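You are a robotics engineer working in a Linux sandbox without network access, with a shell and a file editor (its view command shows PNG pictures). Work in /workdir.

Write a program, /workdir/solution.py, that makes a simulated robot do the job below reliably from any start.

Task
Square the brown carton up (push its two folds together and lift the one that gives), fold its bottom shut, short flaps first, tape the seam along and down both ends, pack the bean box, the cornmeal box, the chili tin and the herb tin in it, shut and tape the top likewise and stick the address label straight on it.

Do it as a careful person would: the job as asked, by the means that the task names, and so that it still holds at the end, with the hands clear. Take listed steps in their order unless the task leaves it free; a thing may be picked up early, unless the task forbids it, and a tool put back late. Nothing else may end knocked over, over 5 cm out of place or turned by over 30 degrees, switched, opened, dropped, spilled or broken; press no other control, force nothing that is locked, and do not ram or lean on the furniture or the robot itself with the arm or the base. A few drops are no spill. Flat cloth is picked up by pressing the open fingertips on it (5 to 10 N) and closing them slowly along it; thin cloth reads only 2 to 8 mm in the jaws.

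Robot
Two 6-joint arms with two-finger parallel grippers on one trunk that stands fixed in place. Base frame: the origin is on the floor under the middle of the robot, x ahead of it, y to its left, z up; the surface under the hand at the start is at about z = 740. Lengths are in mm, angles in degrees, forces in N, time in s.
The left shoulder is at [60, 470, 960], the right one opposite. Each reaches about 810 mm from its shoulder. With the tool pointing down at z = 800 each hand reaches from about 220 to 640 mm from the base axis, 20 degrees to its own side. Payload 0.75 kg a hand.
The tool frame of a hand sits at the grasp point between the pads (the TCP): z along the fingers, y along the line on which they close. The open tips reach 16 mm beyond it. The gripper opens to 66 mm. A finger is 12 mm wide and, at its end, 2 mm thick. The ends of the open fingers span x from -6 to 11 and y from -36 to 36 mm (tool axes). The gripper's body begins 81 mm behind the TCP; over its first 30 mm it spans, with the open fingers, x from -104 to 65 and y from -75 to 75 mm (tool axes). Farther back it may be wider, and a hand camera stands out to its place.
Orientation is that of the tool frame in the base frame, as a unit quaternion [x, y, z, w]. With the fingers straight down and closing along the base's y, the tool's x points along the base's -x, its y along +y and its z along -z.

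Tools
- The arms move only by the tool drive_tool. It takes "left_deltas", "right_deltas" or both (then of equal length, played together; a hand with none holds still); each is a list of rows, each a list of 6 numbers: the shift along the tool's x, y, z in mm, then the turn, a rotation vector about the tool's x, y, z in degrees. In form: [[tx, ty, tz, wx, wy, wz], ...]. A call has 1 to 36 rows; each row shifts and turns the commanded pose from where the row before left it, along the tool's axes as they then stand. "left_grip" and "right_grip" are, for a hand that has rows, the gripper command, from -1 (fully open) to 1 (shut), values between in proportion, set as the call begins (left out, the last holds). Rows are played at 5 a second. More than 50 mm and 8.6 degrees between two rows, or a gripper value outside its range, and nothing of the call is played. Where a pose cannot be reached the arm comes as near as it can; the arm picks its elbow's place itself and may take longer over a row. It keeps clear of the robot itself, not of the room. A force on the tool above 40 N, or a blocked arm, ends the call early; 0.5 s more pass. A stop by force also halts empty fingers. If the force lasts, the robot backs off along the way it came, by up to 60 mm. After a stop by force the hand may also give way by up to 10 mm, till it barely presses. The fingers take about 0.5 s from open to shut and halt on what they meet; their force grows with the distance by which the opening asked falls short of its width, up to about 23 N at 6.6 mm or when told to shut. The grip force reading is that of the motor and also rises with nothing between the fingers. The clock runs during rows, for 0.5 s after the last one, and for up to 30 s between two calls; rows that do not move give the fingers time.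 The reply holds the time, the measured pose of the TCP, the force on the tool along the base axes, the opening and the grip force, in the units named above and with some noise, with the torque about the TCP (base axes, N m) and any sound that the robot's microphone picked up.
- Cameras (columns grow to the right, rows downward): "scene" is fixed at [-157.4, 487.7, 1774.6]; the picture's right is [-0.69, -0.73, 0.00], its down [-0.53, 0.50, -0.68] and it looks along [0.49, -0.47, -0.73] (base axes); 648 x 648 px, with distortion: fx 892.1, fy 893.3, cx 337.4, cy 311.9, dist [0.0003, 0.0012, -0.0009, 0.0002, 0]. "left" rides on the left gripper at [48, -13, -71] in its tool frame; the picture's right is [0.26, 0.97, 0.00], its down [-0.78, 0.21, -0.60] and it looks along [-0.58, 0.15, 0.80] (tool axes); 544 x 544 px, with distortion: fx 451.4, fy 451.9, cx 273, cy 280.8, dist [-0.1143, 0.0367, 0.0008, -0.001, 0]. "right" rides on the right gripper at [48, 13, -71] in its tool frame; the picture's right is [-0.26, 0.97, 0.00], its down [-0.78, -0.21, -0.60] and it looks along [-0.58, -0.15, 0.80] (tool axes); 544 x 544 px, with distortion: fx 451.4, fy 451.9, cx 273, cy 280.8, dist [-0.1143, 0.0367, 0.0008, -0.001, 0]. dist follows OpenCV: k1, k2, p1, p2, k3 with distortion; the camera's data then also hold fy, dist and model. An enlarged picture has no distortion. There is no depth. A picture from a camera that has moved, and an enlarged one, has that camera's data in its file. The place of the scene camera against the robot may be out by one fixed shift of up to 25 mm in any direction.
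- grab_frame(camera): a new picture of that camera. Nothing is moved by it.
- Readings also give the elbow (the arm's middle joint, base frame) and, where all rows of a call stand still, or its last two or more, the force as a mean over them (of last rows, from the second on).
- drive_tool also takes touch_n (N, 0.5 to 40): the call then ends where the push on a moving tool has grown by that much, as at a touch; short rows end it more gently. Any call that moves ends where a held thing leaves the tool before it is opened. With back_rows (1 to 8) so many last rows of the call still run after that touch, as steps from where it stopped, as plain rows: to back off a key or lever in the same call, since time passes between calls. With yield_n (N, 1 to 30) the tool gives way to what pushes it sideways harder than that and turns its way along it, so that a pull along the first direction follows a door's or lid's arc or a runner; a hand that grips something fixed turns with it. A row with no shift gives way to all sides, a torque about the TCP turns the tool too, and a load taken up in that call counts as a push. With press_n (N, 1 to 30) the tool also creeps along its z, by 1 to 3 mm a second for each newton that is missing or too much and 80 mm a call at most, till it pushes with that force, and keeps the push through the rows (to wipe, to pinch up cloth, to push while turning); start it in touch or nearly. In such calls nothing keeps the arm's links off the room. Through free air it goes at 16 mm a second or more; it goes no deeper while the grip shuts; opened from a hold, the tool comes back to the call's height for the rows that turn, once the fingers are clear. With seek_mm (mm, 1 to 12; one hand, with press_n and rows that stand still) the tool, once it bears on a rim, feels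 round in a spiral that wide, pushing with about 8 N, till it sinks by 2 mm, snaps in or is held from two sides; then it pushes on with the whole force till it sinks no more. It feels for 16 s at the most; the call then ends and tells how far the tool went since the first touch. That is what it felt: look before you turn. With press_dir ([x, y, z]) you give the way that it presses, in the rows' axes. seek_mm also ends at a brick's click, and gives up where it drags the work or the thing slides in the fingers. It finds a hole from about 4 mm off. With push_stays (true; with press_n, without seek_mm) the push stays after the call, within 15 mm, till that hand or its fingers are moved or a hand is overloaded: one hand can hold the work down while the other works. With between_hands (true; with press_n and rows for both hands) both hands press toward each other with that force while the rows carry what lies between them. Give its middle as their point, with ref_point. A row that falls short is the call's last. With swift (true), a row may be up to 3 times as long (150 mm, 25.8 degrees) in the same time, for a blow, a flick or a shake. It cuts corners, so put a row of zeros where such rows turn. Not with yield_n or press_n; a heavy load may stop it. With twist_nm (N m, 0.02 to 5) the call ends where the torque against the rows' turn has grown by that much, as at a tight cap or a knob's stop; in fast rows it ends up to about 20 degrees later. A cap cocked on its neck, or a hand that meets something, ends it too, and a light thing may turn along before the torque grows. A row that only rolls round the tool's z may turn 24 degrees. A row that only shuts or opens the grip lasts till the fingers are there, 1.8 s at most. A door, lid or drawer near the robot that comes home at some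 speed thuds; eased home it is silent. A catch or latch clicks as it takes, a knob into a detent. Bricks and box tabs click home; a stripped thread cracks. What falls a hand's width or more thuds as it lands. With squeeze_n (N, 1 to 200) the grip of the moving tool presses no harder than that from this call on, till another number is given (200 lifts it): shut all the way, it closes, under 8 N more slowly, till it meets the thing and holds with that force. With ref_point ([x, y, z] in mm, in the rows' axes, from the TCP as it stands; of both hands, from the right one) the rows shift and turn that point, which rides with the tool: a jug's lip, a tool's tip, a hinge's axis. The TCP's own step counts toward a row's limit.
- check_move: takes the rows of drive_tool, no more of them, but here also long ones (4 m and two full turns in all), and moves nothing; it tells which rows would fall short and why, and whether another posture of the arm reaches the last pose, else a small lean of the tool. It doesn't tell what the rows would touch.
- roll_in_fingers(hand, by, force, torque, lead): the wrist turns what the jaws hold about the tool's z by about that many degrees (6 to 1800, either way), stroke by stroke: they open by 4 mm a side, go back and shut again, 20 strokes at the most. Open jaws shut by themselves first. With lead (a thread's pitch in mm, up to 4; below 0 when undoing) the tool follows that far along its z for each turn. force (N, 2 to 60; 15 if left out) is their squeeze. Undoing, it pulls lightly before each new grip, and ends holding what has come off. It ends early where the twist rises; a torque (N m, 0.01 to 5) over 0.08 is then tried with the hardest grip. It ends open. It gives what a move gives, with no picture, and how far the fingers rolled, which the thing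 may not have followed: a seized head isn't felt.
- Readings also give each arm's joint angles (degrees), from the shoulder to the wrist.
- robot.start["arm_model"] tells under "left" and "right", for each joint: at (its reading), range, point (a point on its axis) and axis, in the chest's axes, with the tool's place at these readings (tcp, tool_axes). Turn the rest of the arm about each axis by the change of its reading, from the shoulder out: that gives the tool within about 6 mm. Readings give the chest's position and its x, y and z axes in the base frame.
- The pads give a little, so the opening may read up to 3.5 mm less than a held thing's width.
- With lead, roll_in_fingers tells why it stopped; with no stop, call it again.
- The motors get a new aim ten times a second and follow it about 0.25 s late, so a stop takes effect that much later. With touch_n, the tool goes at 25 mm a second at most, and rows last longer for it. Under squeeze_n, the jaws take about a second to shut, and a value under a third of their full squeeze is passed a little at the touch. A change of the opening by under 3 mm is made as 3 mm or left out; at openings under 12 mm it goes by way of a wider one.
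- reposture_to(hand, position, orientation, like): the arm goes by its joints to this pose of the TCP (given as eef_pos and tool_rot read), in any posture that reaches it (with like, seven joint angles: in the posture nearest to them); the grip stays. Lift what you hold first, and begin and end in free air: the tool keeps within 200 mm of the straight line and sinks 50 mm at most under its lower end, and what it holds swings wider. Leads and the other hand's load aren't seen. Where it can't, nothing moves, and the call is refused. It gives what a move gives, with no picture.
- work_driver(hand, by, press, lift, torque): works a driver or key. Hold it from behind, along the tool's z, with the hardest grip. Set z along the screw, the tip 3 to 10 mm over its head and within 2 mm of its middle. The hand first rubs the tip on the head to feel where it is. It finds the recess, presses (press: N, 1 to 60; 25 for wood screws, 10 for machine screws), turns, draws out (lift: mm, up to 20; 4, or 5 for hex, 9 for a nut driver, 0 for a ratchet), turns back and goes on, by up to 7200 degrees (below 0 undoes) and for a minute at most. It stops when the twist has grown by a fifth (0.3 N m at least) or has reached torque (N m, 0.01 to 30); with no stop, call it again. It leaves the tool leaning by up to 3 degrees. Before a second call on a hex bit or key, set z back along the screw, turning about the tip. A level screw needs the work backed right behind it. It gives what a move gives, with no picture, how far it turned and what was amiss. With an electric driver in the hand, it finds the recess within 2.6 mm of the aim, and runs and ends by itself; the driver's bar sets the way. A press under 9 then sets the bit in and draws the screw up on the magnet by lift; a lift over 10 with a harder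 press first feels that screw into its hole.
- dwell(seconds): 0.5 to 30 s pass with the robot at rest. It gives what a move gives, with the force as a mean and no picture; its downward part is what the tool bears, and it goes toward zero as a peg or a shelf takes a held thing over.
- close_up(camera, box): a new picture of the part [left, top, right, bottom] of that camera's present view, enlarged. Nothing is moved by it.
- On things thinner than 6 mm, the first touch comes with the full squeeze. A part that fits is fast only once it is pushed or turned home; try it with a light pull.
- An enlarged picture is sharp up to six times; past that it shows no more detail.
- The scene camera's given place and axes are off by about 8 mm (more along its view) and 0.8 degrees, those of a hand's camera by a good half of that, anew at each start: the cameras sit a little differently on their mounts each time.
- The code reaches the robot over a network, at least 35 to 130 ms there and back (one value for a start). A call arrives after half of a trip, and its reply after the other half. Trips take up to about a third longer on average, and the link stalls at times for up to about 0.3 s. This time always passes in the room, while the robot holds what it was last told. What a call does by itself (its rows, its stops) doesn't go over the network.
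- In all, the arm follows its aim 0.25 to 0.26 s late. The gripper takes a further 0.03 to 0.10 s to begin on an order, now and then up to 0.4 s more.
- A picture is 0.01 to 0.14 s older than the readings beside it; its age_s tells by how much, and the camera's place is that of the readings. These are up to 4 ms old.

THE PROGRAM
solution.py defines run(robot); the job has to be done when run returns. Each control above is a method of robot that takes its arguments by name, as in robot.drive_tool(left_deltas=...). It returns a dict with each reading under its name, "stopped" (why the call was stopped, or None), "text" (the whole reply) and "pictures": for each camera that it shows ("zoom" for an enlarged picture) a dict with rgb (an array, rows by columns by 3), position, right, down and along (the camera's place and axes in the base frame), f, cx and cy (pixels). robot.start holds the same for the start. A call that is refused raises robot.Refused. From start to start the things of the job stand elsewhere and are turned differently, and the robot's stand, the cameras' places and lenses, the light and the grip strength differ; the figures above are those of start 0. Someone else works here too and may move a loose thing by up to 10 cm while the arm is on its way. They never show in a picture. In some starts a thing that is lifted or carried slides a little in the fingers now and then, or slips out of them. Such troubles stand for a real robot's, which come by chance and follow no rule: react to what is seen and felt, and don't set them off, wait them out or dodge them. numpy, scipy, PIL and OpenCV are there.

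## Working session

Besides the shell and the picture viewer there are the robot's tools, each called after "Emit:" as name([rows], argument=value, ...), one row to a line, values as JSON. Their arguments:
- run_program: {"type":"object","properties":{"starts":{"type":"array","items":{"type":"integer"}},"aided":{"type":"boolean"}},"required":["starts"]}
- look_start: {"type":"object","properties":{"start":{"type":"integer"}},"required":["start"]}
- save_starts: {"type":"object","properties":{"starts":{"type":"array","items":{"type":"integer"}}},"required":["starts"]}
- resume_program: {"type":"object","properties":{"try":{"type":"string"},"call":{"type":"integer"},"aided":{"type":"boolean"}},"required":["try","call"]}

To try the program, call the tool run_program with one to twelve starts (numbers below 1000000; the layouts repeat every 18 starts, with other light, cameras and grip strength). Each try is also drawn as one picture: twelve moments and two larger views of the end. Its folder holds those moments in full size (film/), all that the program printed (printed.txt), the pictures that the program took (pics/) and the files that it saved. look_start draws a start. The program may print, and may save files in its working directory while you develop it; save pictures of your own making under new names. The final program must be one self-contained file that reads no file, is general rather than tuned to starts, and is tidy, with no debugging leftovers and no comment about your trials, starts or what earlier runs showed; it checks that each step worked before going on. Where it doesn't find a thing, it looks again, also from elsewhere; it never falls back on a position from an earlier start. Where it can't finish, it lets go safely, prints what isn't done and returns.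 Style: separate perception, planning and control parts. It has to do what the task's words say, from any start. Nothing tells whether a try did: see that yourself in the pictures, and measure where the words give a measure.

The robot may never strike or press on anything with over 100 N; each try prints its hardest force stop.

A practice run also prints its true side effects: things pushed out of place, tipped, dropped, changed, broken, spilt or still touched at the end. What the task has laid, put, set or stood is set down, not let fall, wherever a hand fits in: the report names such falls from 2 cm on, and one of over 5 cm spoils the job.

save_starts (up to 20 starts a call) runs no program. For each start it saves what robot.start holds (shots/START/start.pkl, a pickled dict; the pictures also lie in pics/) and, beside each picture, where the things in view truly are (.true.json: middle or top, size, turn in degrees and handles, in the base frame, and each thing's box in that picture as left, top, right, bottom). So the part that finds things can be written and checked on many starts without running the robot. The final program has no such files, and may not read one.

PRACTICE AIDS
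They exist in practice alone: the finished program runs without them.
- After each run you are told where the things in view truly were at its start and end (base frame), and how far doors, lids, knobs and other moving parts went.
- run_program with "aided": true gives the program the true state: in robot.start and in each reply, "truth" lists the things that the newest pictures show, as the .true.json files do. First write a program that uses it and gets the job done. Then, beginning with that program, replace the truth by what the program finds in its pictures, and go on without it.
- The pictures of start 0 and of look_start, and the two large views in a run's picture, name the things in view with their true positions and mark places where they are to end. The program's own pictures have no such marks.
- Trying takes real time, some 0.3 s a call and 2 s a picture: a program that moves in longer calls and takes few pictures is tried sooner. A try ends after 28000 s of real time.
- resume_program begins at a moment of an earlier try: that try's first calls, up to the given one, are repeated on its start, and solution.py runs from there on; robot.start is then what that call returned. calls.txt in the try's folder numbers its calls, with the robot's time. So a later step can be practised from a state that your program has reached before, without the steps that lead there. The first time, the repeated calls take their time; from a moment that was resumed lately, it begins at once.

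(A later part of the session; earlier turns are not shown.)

Emit:
run_program(starts=[96,77,92,93,94,97], aided=true)

```text
start 96: the program ran to its end; ended at 1313 s after 698 calls; force stops 0; side effects: none; picture: runs/115_start96/film.png
truly, at the start (base frame, mm): brown carton middle [348.0, -165.0, 742.0], turned -91.0 degrees; bean box middle [293.0, 29.0, 760.0], turned 0.0 degrees; brown carton inside top [304.0, -164.0, 818.0], turned -91.0 degrees; cornmeal box middle [432.0, 4.0, 760.0], turned 0.0 degrees; chili tin middle [451.0, 149.0, 760.0], turned 173.0 degrees; herb tin middle [284.0, 175.0, 760.0], turned 56.0 degrees; address label middle [556.0, 135.0, 815.0], turned -112.0 degrees; brown carton left bottom flap middle [264.0, -128.0, 748.0], turned to 0.0 degrees (shut 90.0, open 0.0); brown carton front bottom flap middle [260.0, -163.0, 742.0], turned to 0.0 degrees (shut 90.0, open 0.0); brown carton left wall middle [349.0, -130.0, 748.0], turned to 2.0 degrees (shut 90.0, open 0.0); label feeder middle [580.0, 125.0, 777.0], turned -112.0 degrees; brown carton left top flap middle [434.0, -132.0, 748.0], turned to 0.0 degrees (shut 90.0, open 0.0); brown carton back bottom flap middle [256.0, -313.0, 751.0], turned to 0.0 degrees (shut 90.0, open 0.0); brown carton front top flap middle [437.0, -167.0, 742.0], turned to 0.0 degrees (shut 90.0, open 0.0); brown carton back wall middle [345.0, -315.0, 751.0], turned to 178.0 degrees (shut 90.0, open 0.0); wooden tray middle [347.0, 390.0, 752.0], turned -90.0 degrees
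truly, at the end (base frame, mm): brown carton middle [412.0, -87.0, 792.0], turned -3.0 degrees; address label middle [418.0, -129.0, 845.0], turned -89.0 degrees; red tape gun middle [392.0, -544.0, 769.0], turned -5.0 degrees; wooden tray middle [347.0, 390.0, 752.0], turned -90.0 degrees; brown carton back wall middle [404.0, -241.0, 792.0], turned to 90.4 degrees (shut 90.0, open 0.0); brown carton back top flap middle [406.0, -202.0, 843.0], turned to 90.3 degrees (shut 90.0, open 0.0); brown carton left top flap middle [334.0, -160.0, 839.0], turned to 90.0 degrees (shut 90.0, open 0.0); brown carton right top flap middle [481.0, -168.0, 839.0], turned to 90.0 degrees (shut 90.0, open 0.0); brown carton front top flap middle [410.0, -125.0, 843.0], turned to 90.3 degrees (shut 90.0, open 0.0); brown carton left wall middle [296.0, -158.0, 792.0], turned to 89.6 degrees (shut 90.0, open 0.0); brown carton right wall middle [520.0, -170.0, 792.0], turned to 89.6 degrees (shut 90.0, open 0.0); lunch tin middle [270.0, 870.0, 760.0], turned -90.0 degrees
truly, parts that move: brown carton left bottom flap turns from 90 (shut) to 0 (open) degrees: 0 at the start, 0 to 140.5 on the way, 89.7 at the end; brown carton front bottom flap turns from 90 (shut) to 0 (open) degrees: 0 at the start, 0 to 90.4 on the way, 90 at the end; brown carton left wall turns from 90 (shut) to 0 (open) degrees: 2 at the start, 2 to 135 on the way, 89.6 at the end; brown carton left top flap turns from 90 (shut) to 0 (open) degrees: 0 at the start, 0 to 131.6 on the way, 90 at the end; brown carton back bottom flap turns from 90 (shut) to 0 (open) degrees: 0 at the start, -1.6 to 90.3 on the way, 90 at the end; brown carton front top flap turns from 90 (shut) to 0 (open) degrees: 0 at the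 start, -57.4 to 90.3 on the way, 90.3 at the end; brown carton back wall turns from 90 (shut) to 0 (open) degrees: 178 at the start, 45 to 178 on the way, 90.4 at the end; brown carton right wall turns from 90 (shut) to 0 (open) degrees: 2 at the start, 2 to 135 on the way, 89.6 at the end

start 77: the program ran to its end; ended at 1575 s after 860 calls; force stops 0; side effects: none; picture: runs/115_start77/film.png
truly, at the start (base frame, mm): brown carton middle [422.0, -258.0, 742.0], turned -90.0 degrees; bean box middle [341.0, -88.0, 760.0], turned 34.0 degrees; brown carton inside top [377.0, -258.0, 818.0], turned -90.0 degrees; cornmeal box middle [589.0, -109.0, 760.0], turned -98.0 degrees; chili tin middle [325.0, 66.0, 760.0], turned -14.0 degrees; herb tin middle [412.0, 49.0, 760.0], turned -84.0 degrees; address label middle [552.0, 43.0, 815.0], turned -90.0 degrees; brown carton back wall middle [422.0, -407.0, 751.0], turned to 178.0 degrees (shut 90.0, open 0.0); brown carton back bottom flap middle [333.0, -407.0, 751.0], turned to 0.0 degrees (shut 90.0, open 0.0); brown carton front bottom flap middle [333.0, -258.0, 742.0], turned to 0.0 degrees (shut 90.0, open 0.0); brown carton left wall middle [422.0, -222.0, 748.0], turned to 2.0 degrees (shut 90.0, open 0.0); brown carton left bottom flap middle [337.0, -222.0, 748.0], turned to 0.0 degrees (shut 90.0, open 0.0); brown carton right bottom flap middle [337.0, -443.0, 744.0], turned to -0.0 degrees (shut 90.0, open 0.0); brown carton back top flap middle [511.0, -407.0, 751.0], turned to 0.0 degrees (shut 90.0, open 0.0); brown carton front top flap middle [511.0, -258.0, 742.0], turned to 0.0 degrees (shut 90.0, open 0.0); brown carton left top flap middle [507.0, -222.0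, 748.0], turned to 0.0 degrees (shut 90.0, open 0.0)
truly, at the end (base frame, mm): brown carton middle [424.0, -77.0, 792.0], turned -3.0 degrees; address label middle [431.0, -122.0, 845.0], turned -92.0 degrees; red tape gun middle [451.0, -650.0, 769.0], turned 1.0 degrees; wooden tray middle [397.0, 290.0, 752.0], turned -90.0 degrees; brown carton back wall middle [416.0, -231.0, 792.0], turned to 90.3 degrees (shut 90.0, open 0.0); brown carton back top flap middle [418.0, -193.0, 843.0], turned to 90.3 degrees (shut 90.0, open 0.0); brown carton left top flap middle [346.0, -150.0, 839.0], turned to 90.0 degrees (shut 90.0, open 0.0); brown carton right top flap middle [493.0, -158.0, 839.0], turned to 90.0 degrees (shut 90.0, open 0.0); brown carton left wall middle [308.0, -148.0, 792.0], turned to 89.7 degrees (shut 90.0, open 0.0); brown carton front top flap middle [421.0, -115.0, 843.0], turned to 90.3 degrees (shut 90.0, open 0.0)
truly, parts that move: brown carton back wall turns from 90 (shut) to 0 (open) degrees: 178 at the start, 45 to 178 on the way, 90.3 at the end; brown carton back bottom flap turns from 90 (shut) to 0 (open) degrees: 0 at the start, -1.1 to 90.4 on the way, 90 at the end; brown carton front bottom flap turns from 90 (shut) to 0 (open) degrees: 0 at the start, 0 to 90.3 on the way, 90 at the end; brown carton left wall turns from 90 (shut) to 0 (open) degrees: 2 at the start, 2 to 135 on the way, 89.7 at the end; brown carton left bottom flap turns from 90 (shut) to 0 (open) degrees: 0 at the start, 0 to 140.3 on the way, 89.7 at the end; brown carton right bottom flap turns from 90 (shut) to 0 (open) degrees: -0 at the start, -2.9 to 140.5 on the way, 89.7 at the end; brown carton back top flap turns from 90 (shut) to 0 (open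) degrees: 0 at the start, -63.4 to 90.3 on the way, 90.3 at the end; brown carton front top flap turns from 90 (shut) to 0 (open) degrees: 0 at the start, -55.6 to 90.3 on the way, 90.3 at the end

start 92: the program ran to its end; ended at 1299 s after 674 calls; force stops 0; side effects: none; picture: runs/115_start92/film.png
truly, at the start (base frame, mm): brown carton middle [372.0, -157.0, 742.0], turned -90.0 degrees; bean box middle [282.0, 28.0, 760.0], turned 0.0 degrees; brown carton inside top [327.0, -157.0, 818.0], turned -90.0 degrees; cornmeal box middle [417.0, 28.0, 760.0], turned 0.0 degrees; chili tin middle [256.0, 201.0, 760.0], turned -3.0 degrees; herb tin middle [346.0, 165.0, 760.0], turned -170.0 degrees; address label middle [502.0, 143.0, 815.0], turned -90.0 degrees; brown carton left wall middle [372.0, -122.0, 748.0], turned to 2.0 degrees (shut 90.0, open 0.0); label feeder middle [528.0, 143.0, 777.0], turned -90.0 degrees; brown carton left top flap middle [457.0, -122.0, 748.0], turned to 0.0 degrees (shut 90.0, open 0.0); brown carton front top flap middle [461.0, -157.0, 742.0], turned to 0.0 degrees (shut 90.0, open 0.0); brown carton left bottom flap middle [287.0, -122.0, 748.0], turned to 0.0 degrees (shut 90.0, open 0.0); brown carton front bottom flap middle [283.0, -157.0, 742.0], turned to 0.0 degrees (shut 90.0, open 0.0); brown carton back wall middle [372.0, -307.0, 751.0], turned to 178.0 degrees (shut 90.0, open 0.0); brown carton back top flap middle [461.0, -307.0, 751.0], turned to 0.0 degrees (shut 90.0, open 0.0); brown carton back bottom flap middle [283.0, -307.0, 751.0], turned to 0.0 degrees (shut 90.0, open 0.0)
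truly, at the end (base frame, mm): address label middle [430.0, -133.0, 845.0], turned -90.0 degrees; red tape gun middle [401.0, -548.0, 769.0], turned 3.0 degrees; wooden tray middle [347.0, 390.0, 752.0], turned -90.0 degrees; brown carton back wall middle [415.0, -244.0, 792.0], turned to 90.6 degrees (shut 90.0, open 0.0); brown carton back top flap middle [417.0, -206.0, 843.0], turned to 90.3 degrees (shut 90.0, open 0.0); brown carton left top flap middle [345.0, -162.0, 839.0], turned to 90.0 degrees (shut 90.0, open 0.0); brown carton back bottom flap middle [417.0, -206.0, 742.0], turned to 90.0 degrees (shut 90.0, open 0.0); brown carton left wall middle [307.0, -160.0, 792.0], turned to 89.4 degrees (shut 90.0, open 0.0)
truly, parts that move: brown carton left wall turns from 90 (shut) to 0 (open) degrees: 2 at the start, 2 to 135 on the way, 89.4 at the end; brown carton left top flap turns from 90 (shut) to 0 (open) degrees: 0 at the start, 0 to 131.9 on the way, 90 at the end; brown carton front top flap turns from 90 (shut) to 0 (open) degrees: 0 at the start, -54 to 90.3 on the way, 90.3 at the end; brown carton left bottom flap turns from 90 (shut) to 0 (open) degrees: 0 at the start, 0 to 141 on the way, 89.7 at the end; brown carton front bottom flap turns from 90 (shut) to 0 (open) degrees: 0 at the start, 0 to 90.4 on the way, 90 at the end; brown carton back wall turns from 90 (shut) to 0 (open) degrees: 178 at the start, 45 to 178 on the way, 90.6 at the end; brown carton back top flap turns from 90 (shut) to 0 (open) degrees: 0 at the start, -64.2 to 90.3 on the way, 90.3 at the end; brown carton back bottom flap turns from 90 (shut) to 0 (open) degrees: 0 at the start, -1.3 to 90.4 on the way, 90 at the end

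start 93: the program ran to its end; ended at 1325 s after 722 calls; force stops 0; side effects: none; picture: runs/115_start93/film.png
truly, at the start (base frame, mm): brown carton middle [365.0, -110.0, 742.0], turned -66.0 degrees; bean box middle [329.0, 82.0, 760.0], turned -11.0 degrees; brown carton inside top [325.0, -129.0, 818.0], turned -66.0 degrees; cornmeal box middle [521.0, 149.0, 760.0], turned 30.0 degrees; chili tin middle [279.0, 164.0, 760.0], turned -9.0 degrees; herb tin middle [402.0, 196.0, 760.0], turned 37.0 degrees; address label middle [636.0, 141.0, 815.0], turned -90.0 degrees; brown carton left bottom flap middle [273.0, -113.0, 748.0], turned to 0.0 degrees (shut 90.0, open 0.0); brown carton left wall middle [351.0, -78.0, 748.0], turned to 2.0 degrees (shut 90.0, open 0.0); brown carton front bottom flap middle [284.0, -147.0, 742.0], turned to 0.0 degrees (shut 90.0, open 0.0); brown carton left top flap middle [428.0, -43.0, 748.0], turned to 0.0 degrees (shut 90.0, open 0.0); brown carton front top flap middle [446.0, -74.0, 742.0], turned to 0.0 degrees (shut 90.0, open 0.0); brown carton back wall middle [427.0, -247.0, 751.0], turned to 178.0 degrees (shut 90.0, open 0.0); brown carton back bottom flap middle [346.0, -284.0, 751.0], turned to 0.0 degrees (shut 90.0, open 0.0); wooden tray middle [397.0, 440.0, 752.0], turned -90.0 degrees; label feeder middle [662.0, 141.0, 777.0], turned -90.0 degrees
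truly, at the end (base frame, mm): brown carton middle [415.0, -78.0, 792.0], turned -2.0 degrees; address label middle [423.0, -123.0, 845.0], turned -90.0 degrees; red tape gun middle [450.0, -448.0, 769.0], turned 7.0 degrees; wooden tray middle [397.0, 440.0, 752.0], turned -90.0 degrees; brown carton back wall middle [410.0, -231.0, 792.0], turned to 90.2 degrees (shut 90.0, open 0.0); brown carton back top flap middle [412.0, -193.0, 843.0], turned to 90.3 degrees (shut 90.0, open 0.0); brown carton left top flap middle [339.0, -152.0, 839.0], turned to 90.0 degrees (shut 90.0, open 0.0); brown carton right top flap middle [486.0, -157.0, 839.0], turned to 90.0 degrees (shut 90.0, open 0.0); brown carton back bottom flap middle [412.0, -193.0, 742.0], turned to 90.0 degrees (shut 90.0, open 0.0); brown carton left wall middle [301.0, -151.0, 792.0], turned to 89.8 degrees (shut 90.0, open 0.0); brown carton front top flap middle [414.0, -116.0, 843.0], turned to 90.3 degrees (shut 90.0, open 0.0)
truly, parts that move: brown carton left bottom flap turns from 90 (shut) to 0 (open) degrees: 0 at the start, 0 to 141.6 on the way, 89.7 at the end; brown carton left wall turns from 90 (shut) to 0 (open) degrees: 2 at the start, 2 to 135 on the way, 89.8 at the end; brown carton front bottom flap turns from 90 (shut) to 0 (open) degrees: 0 at the start, 0 to 90.4 on the way, 90 at the end; brown carton left top flap turns from 90 (shut) to 0 (open) degrees: 0 at the start, 0 to 129.6 on the way, 90 at the end; brown carton front top flap turns from 90 (shut) to 0 (open) degrees: 0 at the start, -56.3 to 90.4 on the way, 90.3 at the end; brown carton back wall turns from 90 (shut) to 0 (open) degrees: 178 at the start, 45 to 178 on the way, 90.2 at the end; brown carton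 back bottom flap turns from 90 (shut) to 0 (open) degrees: 0 at the start, -1.1 to 90.3 on the way, 90 at the end; brown carton right bottom flap turns from 90 (shut) to 0 (open) degrees: -0 at the start, -2.8 to 138.2 on the way, 89.7 at the end

start 94: the program ran to its end; ended at 1416 s after 752 calls; force stops 0; side effects: none; picture: runs/115_start94/film.png
truly, at the start (base frame, mm): bean box middle [255.0, -3.0, 760.0], turned -8.0 degrees; brown carton inside top [307.0, -214.0, 818.0], turned -90.0 degrees; cornmeal box middle [392.0, -54.0, 760.0], turned 1.0 degrees; chili tin middle [574.0, -107.0, 760.0], turned -88.0 degrees; herb tin middle [253.0, 78.0, 760.0], turned 3.0 degrees; address label middle [557.0, 100.0, 815.0], turned -95.0 degrees; label feeder middle [583.0, 98.0, 777.0], turned -95.0 degrees; brown carton left wall middle [352.0, -179.0, 748.0], turned to 2.0 degrees (shut 90.0, open 0.0); brown carton left bottom flap middle [267.0, -179.0, 748.0], turned to 0.0 degrees (shut 90.0, open 0.0); brown carton front bottom flap middle [263.0, -214.0, 742.0], turned to 0.0 degrees (shut 90.0, open 0.0); brown carton left top flap middle [437.0, -180.0, 748.0], turned to 0.0 degrees (shut 90.0, open 0.0); brown carton back wall middle [352.0, -364.0, 751.0], turned to 178.0 degrees (shut 90.0, open 0.0); brown carton front top flap middle [441.0, -215.0, 742.0], turned to 0.0 degrees (shut 90.0, open 0.0); brown carton back bottom flap middle [263.0, -364.0, 751.0], turned to 0.0 degrees (shut 90.0, open 0.0); brown carton back top flap middle [440.0, -365.0, 751.0], turned to 0.0 degrees (shut 90.0, open 0.0); brown carton right wall middle [351.0, -400.0, 744.0], turned to 2.0 degrees (shut 90.0, open 0.0)
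truly, at the end (base frame, mm): brown carton middle [413.0, -91.0, 792.0], turned -5.0 degrees; address label middle [418.0, -138.0, 845.0], turned -95.0 degrees; red tape gun middle [437.0, -547.0, 769.0], turned 20.0 degrees; wooden tray middle [347.0, 340.0, 752.0], turned -90.0 degrees; brown carton back wall middle [401.0, -244.0, 792.0], turned to 90.3 degrees (shut 90.0, open 0.0); brown carton back top flap middle [404.0, -206.0, 843.0], turned to 90.3 degrees (shut 90.0, open 0.0); brown carton left top flap middle [334.0, -161.0, 839.0], turned to 90.0 degrees (shut 90.0, open 0.0); brown carton right top flap middle [480.0, -174.0, 839.0], turned to 90.0 degrees (shut 90.0, open 0.0); lunch tin middle [270.0, 820.0, 760.0], turned -90.0 degrees; brown carton back bottom flap middle [404.0, -206.0, 742.0], turned to 90.0 degrees (shut 90.0, open 0.0); brown carton front top flap middle [410.0, -129.0, 843.0], turned to 90.3 degrees (shut 90.0, open 0.0); brown carton left wall middle [296.0, -158.0, 792.0], turned to 89.7 degrees (shut 90.0, open 0.0); brown carton right wall middle [519.0, -177.0, 792.0], turned to 89.7 degrees (shut 90.0, open 0.0)
truly, parts that move: brown carton left wall turns from 90 (shut) to 0 (open) degrees: 2 at the start, 2 to 135 on the way, 89.7 at the end; brown carton left bottom flap turns from 90 (shut) to 0 (open) degrees: 0 at the start, 0 to 140.1 on the way, 89.7 at the end; brown carton front bottom flap turns from 90 (shut) to 0 (open) degrees: 0 at the start, 0 to 90.3 on the way, 90 at the end; brown carton left top flap turns from 90 (shut) to 0 (open) degrees: 0 at the start, 0 to 129.9 on the way, 90 at the end; brown carton back wall turns from 90 (shut) to 0 (open) degrees: 178 at the start, 45 to 178 on the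 way, 90.3 at the end; brown carton front top flap turns from 90 (shut) to 0 (open) degrees: 0 at the start, -53.8 to 90.4 on the way, 90.3 at the end; brown carton back bottom flap turns from 90 (shut) to 0 (open) degrees: 0 at the start, -1.7 to 90.4 on the way, 90 at the end; brown carton back top flap turns from 90 (shut) to 0 (open) degrees: 0 at the start, -63.3 to 90.4 on the way, 90.3 at the end

start 97: the program ran to its end; ended at 1388 s after 738 calls; force stops 0; side effects: none; picture: runs/115_start97/film.png
truly, at the start (base frame, mm): brown carton middle [436.0, -179.0, 742.0], turned -114.0 degrees; bean box middle [323.0, -5.0, 760.0], turned 1.0 degrees; brown carton inside top [395.0, -161.0, 818.0], turned -114.0 degrees; cornmeal box middle [574.0, 22.0, 760.0], turned -19.0 degrees; chili tin middle [454.0, 194.0, 760.0], turned -90.0 degrees; herb tin middle [465.0, 45.0, 760.0], turned 145.0 degrees; address label middle [552.0, 143.0, 815.0], turned -90.0 degrees; brown carton left bottom flap middle [373.0, -112.0, 748.0], turned to 0.0 degrees (shut 90.0, open 0.0); brown carton front bottom flap middle [355.0, -142.0, 742.0], turned to 0.0 degrees (shut 90.0, open 0.0); brown carton left wall middle [450.0, -147.0, 748.0], turned to 2.0 degrees (shut 90.0, open 0.0); brown carton back bottom flap middle [293.0, -279.0, 751.0], turned to 0.0 degrees (shut 90.0, open 0.0); brown carton back wall middle [374.0, -316.0, 751.0], turned to 178.0 degrees (shut 90.0, open 0.0); brown carton right bottom flap middle [282.0, -312.0, 744.0], turned to -0.0 degrees (shut 90.0, open 0.0); label feeder middle [578.0, 142.0, 777.0], turned -90.0 degrees; brown carton left top flap middle [528.0, -182.0, 748.0], turned to 0.0 degrees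 (shut 90.0, open 0.0); brown carton right wall middle [359.0, -348.0, 744.0], turned to 2.0 degrees (shut 90.0, open 0.0)
truly, at the end (base frame, mm): brown carton middle [411.0, -77.0, 792.0], turned -3.0 degrees; address label middle [417.0, -119.0, 845.0], turned -91.0 degrees; red tape gun middle [443.0, -561.0, 769.0], turned 8.0 degrees; wooden tray middle [397.0, 390.0, 752.0], turned -90.0 degrees; brown carton back wall middle [404.0, -230.0, 792.0], turned to 90.7 degrees (shut 90.0, open 0.0); brown carton back top flap middle [406.0, -192.0, 843.0], turned to 90.3 degrees (shut 90.0, open 0.0); brown carton left top flap middle [334.0, -149.0, 839.0], turned to 90.0 degrees (shut 90.0, open 0.0); brown carton right top flap middle [481.0, -158.0, 839.0], turned to 90.0 degrees (shut 90.0, open 0.0); lunch tin middle [320.0, 870.0, 760.0], turned -90.0 degrees; brown carton left wall middle [296.0, -148.0, 792.0], turned to 89.3 degrees (shut 90.0, open 0.0)
truly, parts that move: brown carton left bottom flap turns from 90 (shut) to 0 (open) degrees: 0 at the start, 0 to 139 on the way, 89.7 at the end; brown carton front bottom flap turns from 90 (shut) to 0 (open) degrees: 0 at the start, 0 to 90.3 on the way, 90 at the end; brown carton left wall turns from 90 (shut) to 0 (open) degrees: 2 at the start, 2 to 135 on the way, 89.3 at the end; brown carton back bottom flap turns from 90 (shut) to 0 (open) degrees: 0 at the start, -1.8 to 90.4 on the way, 90 at the end; brown carton back wall turns from 90 (shut) to 0 (open) degrees: 178 at the start, 45 to 178 on the way, 90.7 at the end; brown carton right bottom flap turns from 90 (shut) to 0 (open) degrees: -0 at the start, -1.9 to 137.9 on the way, 89.7 at the end; brown carton left top flap turns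 from 90 (shut) to 0 (open) degrees: 0 at the start, 0 to 122.7 on the way, 90 at the end; brown carton right wall turns from 90 (shut) to 0 (open) degrees: 2 at the start, 2 to 135 on the way, 89.3 at the end
```

```bash
cd /workdir; W=170 N=7 ./sum 115 2>/dev/null
```

```text
--- 77: == CK 857 before 16finish t=1567.8
ALL DONE 1575.0
real time 1485 cpu 79
--- 92: == CK 671 before 16finish t=1291.3
ALL DONE 1298.9
real time 1236 cpu 58
--- 93: == CK 719 before 16finish t=1317.3
  STOP 425 stopped in row 5 (right hand): the held thing left the tool; the commanded pose is now the measured one
  RETRY 425 stopped in row 5 (right hand): the held thing left the tool; the commanded pose is now the measured one ['pack_all:2395', 'pack:2380', 'pick:1727', 'move:1497
  RETRY 432 the chili tin is not in the hand ['recover:1829', 'free_hands:1822', 'check_hold:1738']
ALL DONE 1324.6
real time 1262 cpu 63
--- 94: == CK 749 before 16finish t=1408.6
  STOP 466 stopped in row 5 (left hand): the held thing left the tool; the commanded pose is now the measured one
  RETRY 466 stopped in row 5 (left hand): the held thing left the tool; the commanded pose is now the measured one ['pack_all:2395', 'pack:2378', 'fetch:2372', 'bring:176
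  RETRY 474 the chili tin is not in the hand ['recover:1829', 'free_hands:1822', 'check_hold:1738']
ALL DONE 1416.0
real time 1336 cpu 70
--- 96: == CK 694 before 16finish t=1305.2
  RETRY 664 reposture_to was refused: it found no way there; nothing moved ['label:2461', 'peel_label:2423', 'anchor:1470', 'call:1454']
ALL DONE 1312.7
real time 1290 cpu 58
--- 97: == CK 735 before 16finish t=1380.9
  RETRY 414 the cornmeal box is not in the hand ['pack_all:2395', 'pack:2378', 'fetch:2372', 'bring:1766', 'shift:1757', 'pick:1728', 'check_hold:1738']
ALL DONE 1388.1
real time 1318 cpu 68
```

```bash
cd /workdir; ls; wc -l parts/*; ./build; grep -n "def peel_label" -A75 dev/sol.py
```

```text
build
dev
last
parts
pics
py
runs
shots
solution.py
start0
sum
    19 parts/00_head.py
   135 parts/10_geometry.py
   111 parts/20_arm.py
   189 parts/30_things.py
   190 parts/40_views.py
   195 parts/45_finding.py
    80 parts/50_routes.py
   202 parts/55_moves.py
   203 parts/57_choices.py
   203 parts/60_control.py
   225 parts/65_skills.py
   701 parts/70_job.py
    21 parts/80_run.py
  2474 total
2408:    def peel_label(self):
2409-        """The left hand peels the label off its feeder. Where its wrist has to bend backward for that, it goes by the joints."""
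2410-        hands, arm = self.hands, self.arms["left"]
2411-        self.park("right")
2412-        view = self.look("left", self.scene.spots["label"].p + Z * LABEL_HEIGHT, -20, 20, 280)
2413-        above, way, bend = plan_peeling(arm.chain, self.verify(view, "label").moved(Z * LABEL_HEIGHT), self.label_skew)
2414-        self.travel("left", way[0] if bend > 0 else above, 20)
2415-        if bend < 0:
2416-            hands.anchor("left", arm.chain.solve(way[-1], bend))
2417-            hands.move({"left": way[0]}, step=15)
2418-        hands.move({"left": way[1:3]}, step=6)
2419-        hands.settle("left")
2420-        self.grasp("left", Load("label", BASE, np.array([[0, 0, 50, 40]]), 0, Z * 50), 200)
2421-        hands.move({"left": way[3:] + [above] * (bend > 0)}, step=12)
2422-        if bend < 0:
2423-            hands.anchor("left", above)
2424-
2425-    def bring_label(self, place):
2426-        """Takes the label over a place, and sees that it hangs in the hand."""
2427-        self.travel("left", label_pinch(place, self.label_skew, -17, 125))
2428-        hanging = Box(place @ Pose((-17, 0, 125), rot(Y, 47)), (35, -25, -1), (90, 25, 1))
2429-        for azimuth in (120, 75):
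2430-            view = self.look("right", hanging.pose.p, azimuth, 35, 300)
2431-            if np.median(view.sample(view.tint("bright"), view.project(hanging.balls()[:, :3]))) > 0.7:
2432-                return
2433-        self.arms["left"].load = None
2434-        raise Trouble("the label is not in the hand")
2435-
2436-    def lay_label(self, place):
2437-        """The left hand lets the label down on a place, where the right one tacks it."""
2438-        def pinch(along, height):
2439-            return label_pinch(place, self.label_skew, along, height)
2440-
2441-        hands = self.hands
2442-        self.travel("right", dab(place, 50, 70).moved(-Y * 130), 0)
2443-        hands.move({"left": pinch(-17, 100)}, step=10)
2444-        hands.settle("left")
2445-        hands.move({"left": [pinch(*at) for at in ((-17, 80), (-17, 66), (-27, 45), (-38, 22), (-42, 13))]}, step=5)
2446-        hands.move({"right": [dab(place, 30, 40).moved(-Y * 20), dab(place, 30, 14)]})
2447-        hands.move({"right": pressing(dab(place, 30, 0), -6 * Z)}, step=4, hold=2)
2448-        self.arms["left"].load, self.label_laid = None, True
2449-        hands.grip("left", 10)
2450-        hands.move({"left": pinch(-70, 16)}, step=5)
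2451-        hands.move({"left": pinch(-110, 70).moved(Y * 100)})
2452-
2453-    def label(self):
2454-        """Sticks the label on the left flap, over the tape's edge, and dabs it down all along."""
2455-        place = self.scene.carton.pose @ Pose((0, 30, CARD / 2))
2456-        if self.label_laid:
2457-            self.travel("right", dab(place, 30, 50), 0)
2458-        else:
2459-            if self.arms["left"].load is None:
2460-                self.label_skew = choose_label_skew(self.arms["left"].chain, place)
2461-                self.peel_label()
2462-            self.bring_label(place)
2463-            self.lay_label(place)
2464-        way = [dab(place, 30, 18)]
2465-        for along in (10, -15, -45, 45):
2466-            way += [dab(place, along, 18), *[pressing(dab(place, along, 0), -6 * Z)] * 3, dab(place, along, 18)]
2467-        self.hands.move({"right": way}, step=8)
2468-        for azimuth in (90, 150):
2469-            spot = find([self.look("right", place.p, azimuth, 15, 330)], STUCK_LABEL, place, 40, 30)
2470-            if spot is not None and abs(wrap(spot.yaw - place.yaw, 180)) < 8:
2471-                return
2472-        raise Trouble("the label does not lie straight on the carton")
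2473-
2474-    def finish(self):
2475-        self.park(*HANDS)
2476-
2477-
2478-# Each step of the job: what it does, and the method of Job that does it.
2479-STEPS = [("finding the things", "survey"), ("making room", "make_room"), ("squaring the carton", "square"),
2480-         ("standing it bottom up", "stand"),
2481-         ("folding the bottom's short flaps", "fold_shorts"), ("folding the bottom's long flaps", "fold_longs"),
2482-         ("taping the bottom", "tape"), ("turning the carton over", "flip"), ("spreading the top flaps", "spread"),
2483-         ("packing", "pack_all"), ("folding the top's short flaps", "fold_shorts"),
```

```bash
cd /workdir; cat parts/60_control.py
```

```text
# ======================================================================================================================
# Control
# ======================================================================================================================

Push = namedtuple("Push", "pose force point")
Load = namedtuple("Load", "name grasp balls weight centre")


class Stopped(Trouble):
    """The robot ended a move early."""


class Arm:
    """One arm: its calibration, where it is meant to be, and the command that gets its soft joints there."""

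    GIVE = vec(0.77, 0.29, 0.29, 0.85, 0.45, 1.0)
    SAG = vec(0, 0.135, 0.16, 0.85, 0.55, 1.0)
    FRICTION = vec(0.2, 0.43, 0.44, 0.22, 0.1, 0.3)

    def __init__(self, hand):
        self.hand = hand
        self.nominal, self.chain = Chain(hand), Chain(hand)
        self.offsets, self.mount = np.zeros(6), Pose()
        self.q = self.command = self.load = None
        self.opening = FULL_OPENING
        self.strain, self.lead, self.trim = np.zeros((3, 6))
        self.adrift = True

    @property
    def aim(self):
        return self.chain.pose(self.q)

    def tool_balls(self, opening=None):
        balls = gripper_balls(self.hand, self.opening if opening is None else opening)
        return balls if self.load is None else np.r_[balls, self.load.balls]

    def waypoint(self, goal, before):
        """Joint angles and the strain beyond them for a Pose, a Push or a posture."""
        if isinstance(goal, np.ndarray):
            return np.r_[goal, np.zeros(6)]
        q = self.chain.solve(goal.pose if isinstance(goal, Push) else goal, np.sign(before[4]))
        if slack(q) < -3:
            raise Trouble(f"a pose is out of the {self.hand} arm's reach")
        strain = self.GIVE * self.chain.torques(q, goal.force, goal.point) if isinstance(goal, Push) else np.zeros(6)
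        return np.r_[q, strain]

    def between(self, first, last, straight, count):
        """Waypoints after the first up to the last, along a straight line of the tool or of the joints."""
        shares = np.arange(1, count + 1) / count
        points = first + shares[:, None] * (last - first)
        if straight:
            start, end = self.chain.pose(first[:6]), self.chain.pose(last[:6])
            points[:, :6] = [self.waypoint(start.blend(end, share), first)[:6] for share in shares]
        return points

    def setting(self, q):
        """The joint command that holds a true posture against the weight of the arm and of its load."""
        sag = self.SAG * self.chain.own_weight(q)
        if self.load is not None:
            sag += self.GIVE * self.chain.torques(q, -self.load.weight * Z, self.chain.pose(q) @ self.load.centre)
        return q - self.offsets - sag + self.trim

    def order(self, point):
        """Takes a waypoint on as the aim; gives the pose to command, with a lead against the joints' friction."""
        self.lead = np.clip(self.lead + 4 * (point[:6] - self.q), np.minimum(self.lead, -self.FRICTION), np.maximum(self.lead, self.FRICTION))
        self.q, self.strain = point[:6], point[6:]
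        return self.nominal.pose(self.setting(self.q) + self.strain + self.lead)

    def row_to(self, command):
        step = self.command.inv() @ command
        self.command = command
        return np.r_[step.p, rotvec(step.R)].tolist()


class Hands:
    """Moves both arms in calibrated coordinates and keeps the newest readings."""

    ROWS, ROW_SHIFT, ROW_TURN = 36, 48.0, 8.3

    def __init__(self, robot):
        self.robot, self.reply = robot, robot.start
        self.arms = {hand: Arm(hand) for hand in HANDS}
        self.sounds = ""
        for hand in HANDS:
            self.adopt(hand)

    def joints_read(self, hand):
        return np.delete(vec(*self.reply[hand + "_joint angles"]), 2)

    def joints(self, hand):
        return self.joints_read(hand) + self.arms[hand].offsets

    def pose(self, hand):
        return self.arms[hand].chain.pose(self.joints(hand))

    def force(self, hand):
        return vec(*self.reply[hand + "_ft_force"])

    def moment(self, hand):
        return vec(*self.reply[hand + "_moment"])

    def opening(self, hand):
        return self.reply[hand + "_opening"]

    def heard(self, sound):
        return sound in str(self.reply.get("heard"))

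    def call(self, tool, **arguments):
        try:
            self.reply = getattr(self.robot, tool)(**arguments)
        except self.robot.Refused as refusal:
            raise Trouble(f"{tool} was refused: {refusal}") from refusal
        self.sounds += str(self.reply.get("heard") or "") + " "
        return self.reply

    def adopt(self, hand):
        """Goes on from where the arm is read to be, when its command is not known."""
        arm = self.arms[hand]
        arm.q, arm.command, arm.adrift = self.joints(hand), arm.nominal.pose(self.joints_read(hand)), True
        arm.strain, arm.lead, arm.trim = np.zeros((3, 6))

    def anchor(self, hand, q=None):
        """Goes by the joints to a posture in free air, which also makes the command known again."""
        arm = self.arms[hand]
        q = arm.q if q is None else q
        setting = arm.setting(q)
        command = arm.nominal.pose(setting)
        self.call("reposture_to", hand=hand, position=command.p.tolist(), like=np.insert(setting, 2, 0).tolist(),
                  orientation=Rotation.from_matrix(command.R).as_quat().tolist())
        arm.q, arm.command, arm.adrift = q, command, False
        arm.strain, arm.lead = np.zeros((2, 6))

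    def move(self, goals, step=30.0, turn=6.0, hold=0, opening=None, **options):
        """Takes each named hand through its goals, both in step: straight to a Pose or Push, by joints to a posture.

        A row goes no farther than step and turn; hold adds still rows; opening gives hands a new opening at the start.
        """
        goals = {hand: way if isinstance(way, list) else [way] for hand, way in goals.items()}
        tracks = {hand: [np.r_[self.arms[hand].q, self.arms[hand].strain]] for hand in goals}
        for leg in range(max(map(len, goals.values()))):
            legs, count = {}, 1
            for hand, way in goals.items():
                arm, goal, first = self.arms[hand], way[min(leg, len(way) - 1)], tracks[hand][-1]
                legs[hand] = first, arm.waypoint(goal, first), not isinstance(goal, np.ndarray)
                probe = np.r_[[first], arm.between(*legs[hand], 4)]
                poses = [arm.chain.pose(point[:6] + point[6:]) for point in probe]
                shift, angle = 4 * np.max([a.gap(b) for a, b in zip(poses, poses[1:])], 0)
                swing = 4 * np.abs(np.diff(probe[:, :6], axis=0)).max()
                count = max(count, int(np.ceil(max(shift / step, angle / turn, swing / 12) - 0.01)))
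            for hand in goals:
                tracks[hand] += list(self.arms[hand].between(*legs[hand], count))
        for hand, track in tracks.items():
            if np.abs(np.diff(np.array(track)[:, :6], axis=0)).max() > 60:
                raise Trouble(f"the {hand} wrist would have to turn over on the way")
        self.play({hand: track[1:] + track[-1:] * hold for hand, track in tracks.items()}, opening or {}, options)

    def play(self, tracks, opening, options):
        rows = {hand: [] for hand in tracks}
        for points in zip(*tracks.values()):
            orders = {hand: self.arms[hand].order(point) for hand, point in zip(tracks, points)}
            sizes = [vec(*self.arms[hand].command.gap(order)) / (self.ROW_SHIFT, self.ROW_TURN)
                     for hand, order in orders.items()]
            for parts in range(int(np.max(sizes)) + 1, 0, -1):
                for hand, order in orders.items():
                    rows[hand].append(self.arms[hand].row_to(self.arms[hand].command.blend(order, 1 / parts)))
        for hand, width in opening.items():
            self.arms[hand].opening = width
            options[hand + "_grip"] = 1 - 2 * width / FULL_OPENING
        for start in range(0, len(next(iter(rows.values()))), self.ROWS):
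            reply = self.call("drive_tool", **{hand + "_deltas": rows[hand][start:start + self.ROWS] for hand in rows},
                              **options)
            why = reply["stopped"] or next((key for key in reply if "out of reach" in key), None)
            if why:
                for hand in HANDS if reply["stopped"] else tracks:
                    self.adopt(hand)
                raise Stopped(why)
        if "press_n" in options:
            for hand in tracks:
                self.adopt(hand)

    def grip(self, hand, width, **options):
        """Opens or shuts a hand where it is; gives the opening reached."""
        arm = self.arms[hand]
        self.play({hand: [np.r_[arm.q, arm.strain]] * 4}, {hand: width}, options)
        return self.opening(hand)

    def withdraw(self, hand, shift):
        """Shifts a hand from where it is read to be."""
        self.move({hand: self.pose(hand).moved(shift)})

    def settle(self, *hands):
        """Takes out what the joints fall short by in free air; half of it counts as friction and half as a lasting error."""
        for _ in range(4):
            if all(self.pose(hand).gap(self.arms[hand].aim)[0] < 1.3 for hand in hands):
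                return
            for hand in hands:
                arm = self.arms[hand]
                lack = arm.q - self.joints(hand)
                lack[np.abs(lack) < 0.08] = 0
                lead = np.sign(lack) * np.maximum(arm.lead * np.sign(lack), 0.6 * arm.FRICTION)
                arm.lead = np.clip(np.where(lack, lead, arm.lead) + 0.4 * lack, -1, 1)
                arm.trim = np.clip(arm.trim + 0.4 * lack, -0.6, 0.6)
            self.move({hand: self.arms[hand].q for hand in hands}, hold=1)
```

```bash
cd /workdir; cat parts/55_moves.py | sed -n '/def label_pinch/,$p'; grep -n "def plan_peeling" -A40 parts/57_choices.py parts/55_moves.py | head -90; sed -n 1,120p parts/65_skills.py
```

```text
def label_pinch(frame, skew, along, height):
    """The left hand on the label's free end, closing across its faces; frame lies amid the label."""
    return tip_at(frame @ vec(along, 0, height), frame.R @ rot(Y, 36) @ rot(Z, skew) @ axes(X, y=Z))


def dab(frame, along, height):
    """The shut right hand with its tip on the label, amid which frame lies."""
    return tip_at(frame @ vec(along, 0, height), frame.R @ axes(lean(vec(-0.3, 1, 0), 25), x=-Y))
parts/57_choices.py:192:def plan_peeling(chain, feeder, skew):
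parts/57_choices.py-193-    """The posture that waits above the label, the tool poses to its free end and up with it, and the wrist's bend for them."""
parts/57_choices.py-194-    way = [label_pinch(feeder, skew, *at) for at in ((-82, 10), (-70, 0), (-48, 0), (-48, 15), (-75, 60), (-82, 90))]
parts/57_choices.py-195-    above = chain.solve(label_pinch(feeder, skew, -85, 170).turned(Z, max(-10 - skew - feeder.yaw, 0)))
parts/57_choices.py-196-
parts/57_choices.py-197-    def room(bend):
parts/57_choices.py-198-        postures = np.array([chain.solve(pose, bend) for pose in way] + [above])
parts/57_choices.py-199-        return min(3, *map(slack, postures)) - 90 * (np.abs(np.diff(postures, axis=0)).max() > 130)
parts/57_choices.py-200-
parts/57_choices.py-201-    if above is None or any(chain.solve(pose) is None for pose in way):
parts/57_choices.py-202-        raise Trouble("the label is out of reach")
parts/57_choices.py-203-    return above, way, max((1, -1), key=room)
# ======================================================================================================================
# Skills: perception, planning and control joined
# ======================================================================================================================

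PARKED = vec(-10, -20, 120, 0, 60, 0)
OVERVIEWS = {"left": [(27, 8, 84, -20, 104, -48), (33, 16, 75, 14, 110, 20), (28, 42, 31, 26, 106, 81),
                      (46, 40, 36, 25, 109, 69), (42, 41, 37, 25, 86, 86)],
             "right": [(-37, 15, 73, 2, 113, -23), (-6, 16, 75, -3, 114, -22), (18, 21, 68, 8, 115, 5),
                       (56, 35, 45, -24, 110, -85)]}
# Postures that differ in every joint while the camera stays on the table.
CALIBRATION_POSTURES = {
    "left": [(-6, 32, 86, 66, 98, 57), (45, 45, 30, 27, 69, 43), (21, 38, 63, 47, 76, 130), (31, -26, 157, 131, 28, 24),
             (28, 40, 31, 4, 116, -94), (93, 36, 74, -66, 94, -107), (74, 50, 55, -91, 48, -119),
             (91, -2, 123, -70, 53, -147), (78, 62, 38, -75, 84, -18), (54, 24, 105, 165, 15, -103)],
    "right": [(27, 47, 65, 67, 76, 55), (39, 46, 30, 28, 103, 19), (75, 54, 48, -52, 101, 59), (76, 7, 148, -91, 80, 23),
              (66, 58, 43, -76, 107, -62), (74, 15, 128, -100, 54, -158), (87, 48, 47, -57, 79, -160),
              (-30, 10, 127, 66, 63, -116), (-17, 19, 125, 79, 72, -83), (17, -25, 136, 86, 20, 47)]}
# Where each kind of thing is sought: the middle of a square and half its side.
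SEARCH = {**dict.fromkeys(GOODS, (level(450, 100, TABLE), 330)), "label": (level(500, 120, TABLE), 220),
          "tape gun": (level(540, -580, TABLE), 240), "flat carton": (level(400, -160, TABLE), 250)}


class Worker:
    """Moves about the scene, looks at it and carries small things."""

    def __init__(self, robot):
        self.hands, self.scene = Hands(robot), Scene()
        self.arms = self.hands.arms
        self.casts = dict.fromkeys(HANDS, np.zeros(2))

    def space(self, hand, without=(), opening=None):
        return Space(self.arms[hand], self.scene.blocks(without), self.arms[OTHER[hand]], opening)

    def spaces(self, without=(), more=()):
        """The room of each arm while the other one is out of its way."""
        return {hand: Space(self.arms[hand], [*self.scene.blocks(without), *more], opening=GRASP_OPENING) for hand in HANDS}

    def travel(self, hand, goal, opening=None, without=()):
        """Goes round all that is in the way to a tool pose or a posture."""
        arm = self.arms[hand]
        q = arm.chain.solve(goal) if isinstance(goal, Pose) else goal
        if slack(q) < -1:
            raise Trouble(f"a pose is out of the {hand} arm's reach")
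        if arm.adrift:
            self.hands.anchor(hand)
        way, arm.trim = self.space(hand, without, opening).route(q), np.zeros(6)
        self.hands.move({hand: way}, step=40, turn=7.5, opening=None if opening is None else {hand: opening})
        if self.hands.pose(hand).gap(arm.aim)[0] > 25:
            self.hands.anchor(hand)

    def park(self, *hands):
        for hand in hands:
            if np.abs(self.arms[hand].q - PARKED).max() > 5:
                self.travel(hand, PARKED)

    def back_off(self, hand):
        """Draws a hand out of whatever it is at, the way that leaves it most room."""
        arm, pose = self.arms[hand], self.hands.pose(hand)
        space = self.space(hand, [arm.load.name] if arm.load else [])
        if space.clearances(self.hands.joints(hand))[0] < Space.MARGIN:
            ways = [[pose.ahead(-back * share).moved(Z * rise * share) for share in (0.3, 0.6, 1)]
                    for back, rise in ((70, 0), (50, 60), (0, 110))]
            postures = [[arm.chain.solve(step, np.sign(arm.q[4])) for step in way] for way in ways]
            rooms = [space.clearances(way).sum() if min(map(slack, way)) > -3 else -np.inf for way in postures]
            self.hands.move({hand: ways[np.argmax(rooms)]}, step=12)

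    def snap(self, hand):
        picture = self.hands.robot.grab_frame(camera=hand)["pictures"][hand]
        view = View(picture, hand, self.hands.joints_read(hand), self.hands.opening(hand))
        view.cast = self.casts[hand]
        view.place(self.hands.pose(hand), self.arms[hand].mount)
        other = self.arms[OTHER[hand]]
        centres, radii = other.chain.balls(self.hands.joints(other.hand), other.tool_balls())
        view.hide(centres[0], radii)
        return view

    def look(self, hand, target, azimuth, tilt, distance):
        """A view of a point from about one direction, in the handiest posture that has room."""
        arm, space, options = self.arms[hand], self.space(hand, opening=FULL_OPENING), []
        for cost, pose in gazes(hand, target, azimuth, tilt, distance):
            q = arm.chain.solve(pose)
            if slack(q) > 4:
                options.append((cost + norm((q - arm.q) * (1, 1, 1, 0.5, 0.5, 0.4)) / 4, q))
        for _, q in sorted(options, key=lambda option: option[0]):
            if space.clearances(q)[0] > Space.MARGIN:
                self.travel(hand, q, FULL_OPENING)
                return self.snap(hand)
        raise Trouble(f"the {hand} hand has no room to look from")

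    def tour(self, postures):
        """Views from each hand's postures, one hand after the other; those that come too near the carton are left out."""
        views, carton = [], self.scene.carton
        for hand in HANDS:
            self.park(OTHER[hand])
            for q in postures[hand]:
                if carton is None or Space(self.arms[hand], carton.blocks(), opening=FULL_OPENING).clearances(q)[0] > 30:
                    self.travel(hand, vec(*q), FULL_OPENING)
                    views.append(self.snap(hand))
        return views

    def survey(self):
        """Calibrates arms and cameras on the marks of the scene, and finds all the things."""
        views = self.tour({hand: OVERVIEWS[hand] + CALIBRATION_POSTURES[hand] for hand in HANDS})
        self.park("right")
        errors, marks = calibrate(views)
        tops = marks[np.abs(marks[:, 2] - TABLE - GOODS_HEIGHT - 1) < 9, 2]
        rise = Z * (np.median(tops) - TABLE - GOODS_HEIGHT if len(tops) > 10 else 0)
        for hand, arm in self.arms.items():
            arm.q, arm.chain.shoulder = arm.q - arm.offsets + errors[hand][0], arm.nominal.shoulder - rise
            arm.offsets, arm.mount = errors[hand]
            own = [view for view in views if view.hand == hand]
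            self.casts[hand] = np.median([np.median(view.chroma()[view.open > 0], 0) for view in own], 0)
            for view in own:
                view.cast = self.casts[hand]
                view.place(arm.chain.pose(view.joints + arm.offsets), arm.mount)
        for name, kind in self.scene.kinds.items():
            self.scene.spots[name] = find(views, kind, *SEARCH[name]) or self.seek(name)
        self.scene.fixed, self.scene.bare = [find_leaflet(marks - rise)], bare_places(views, self.scene.spots["flat carton"])

    def seek(self, name):
```

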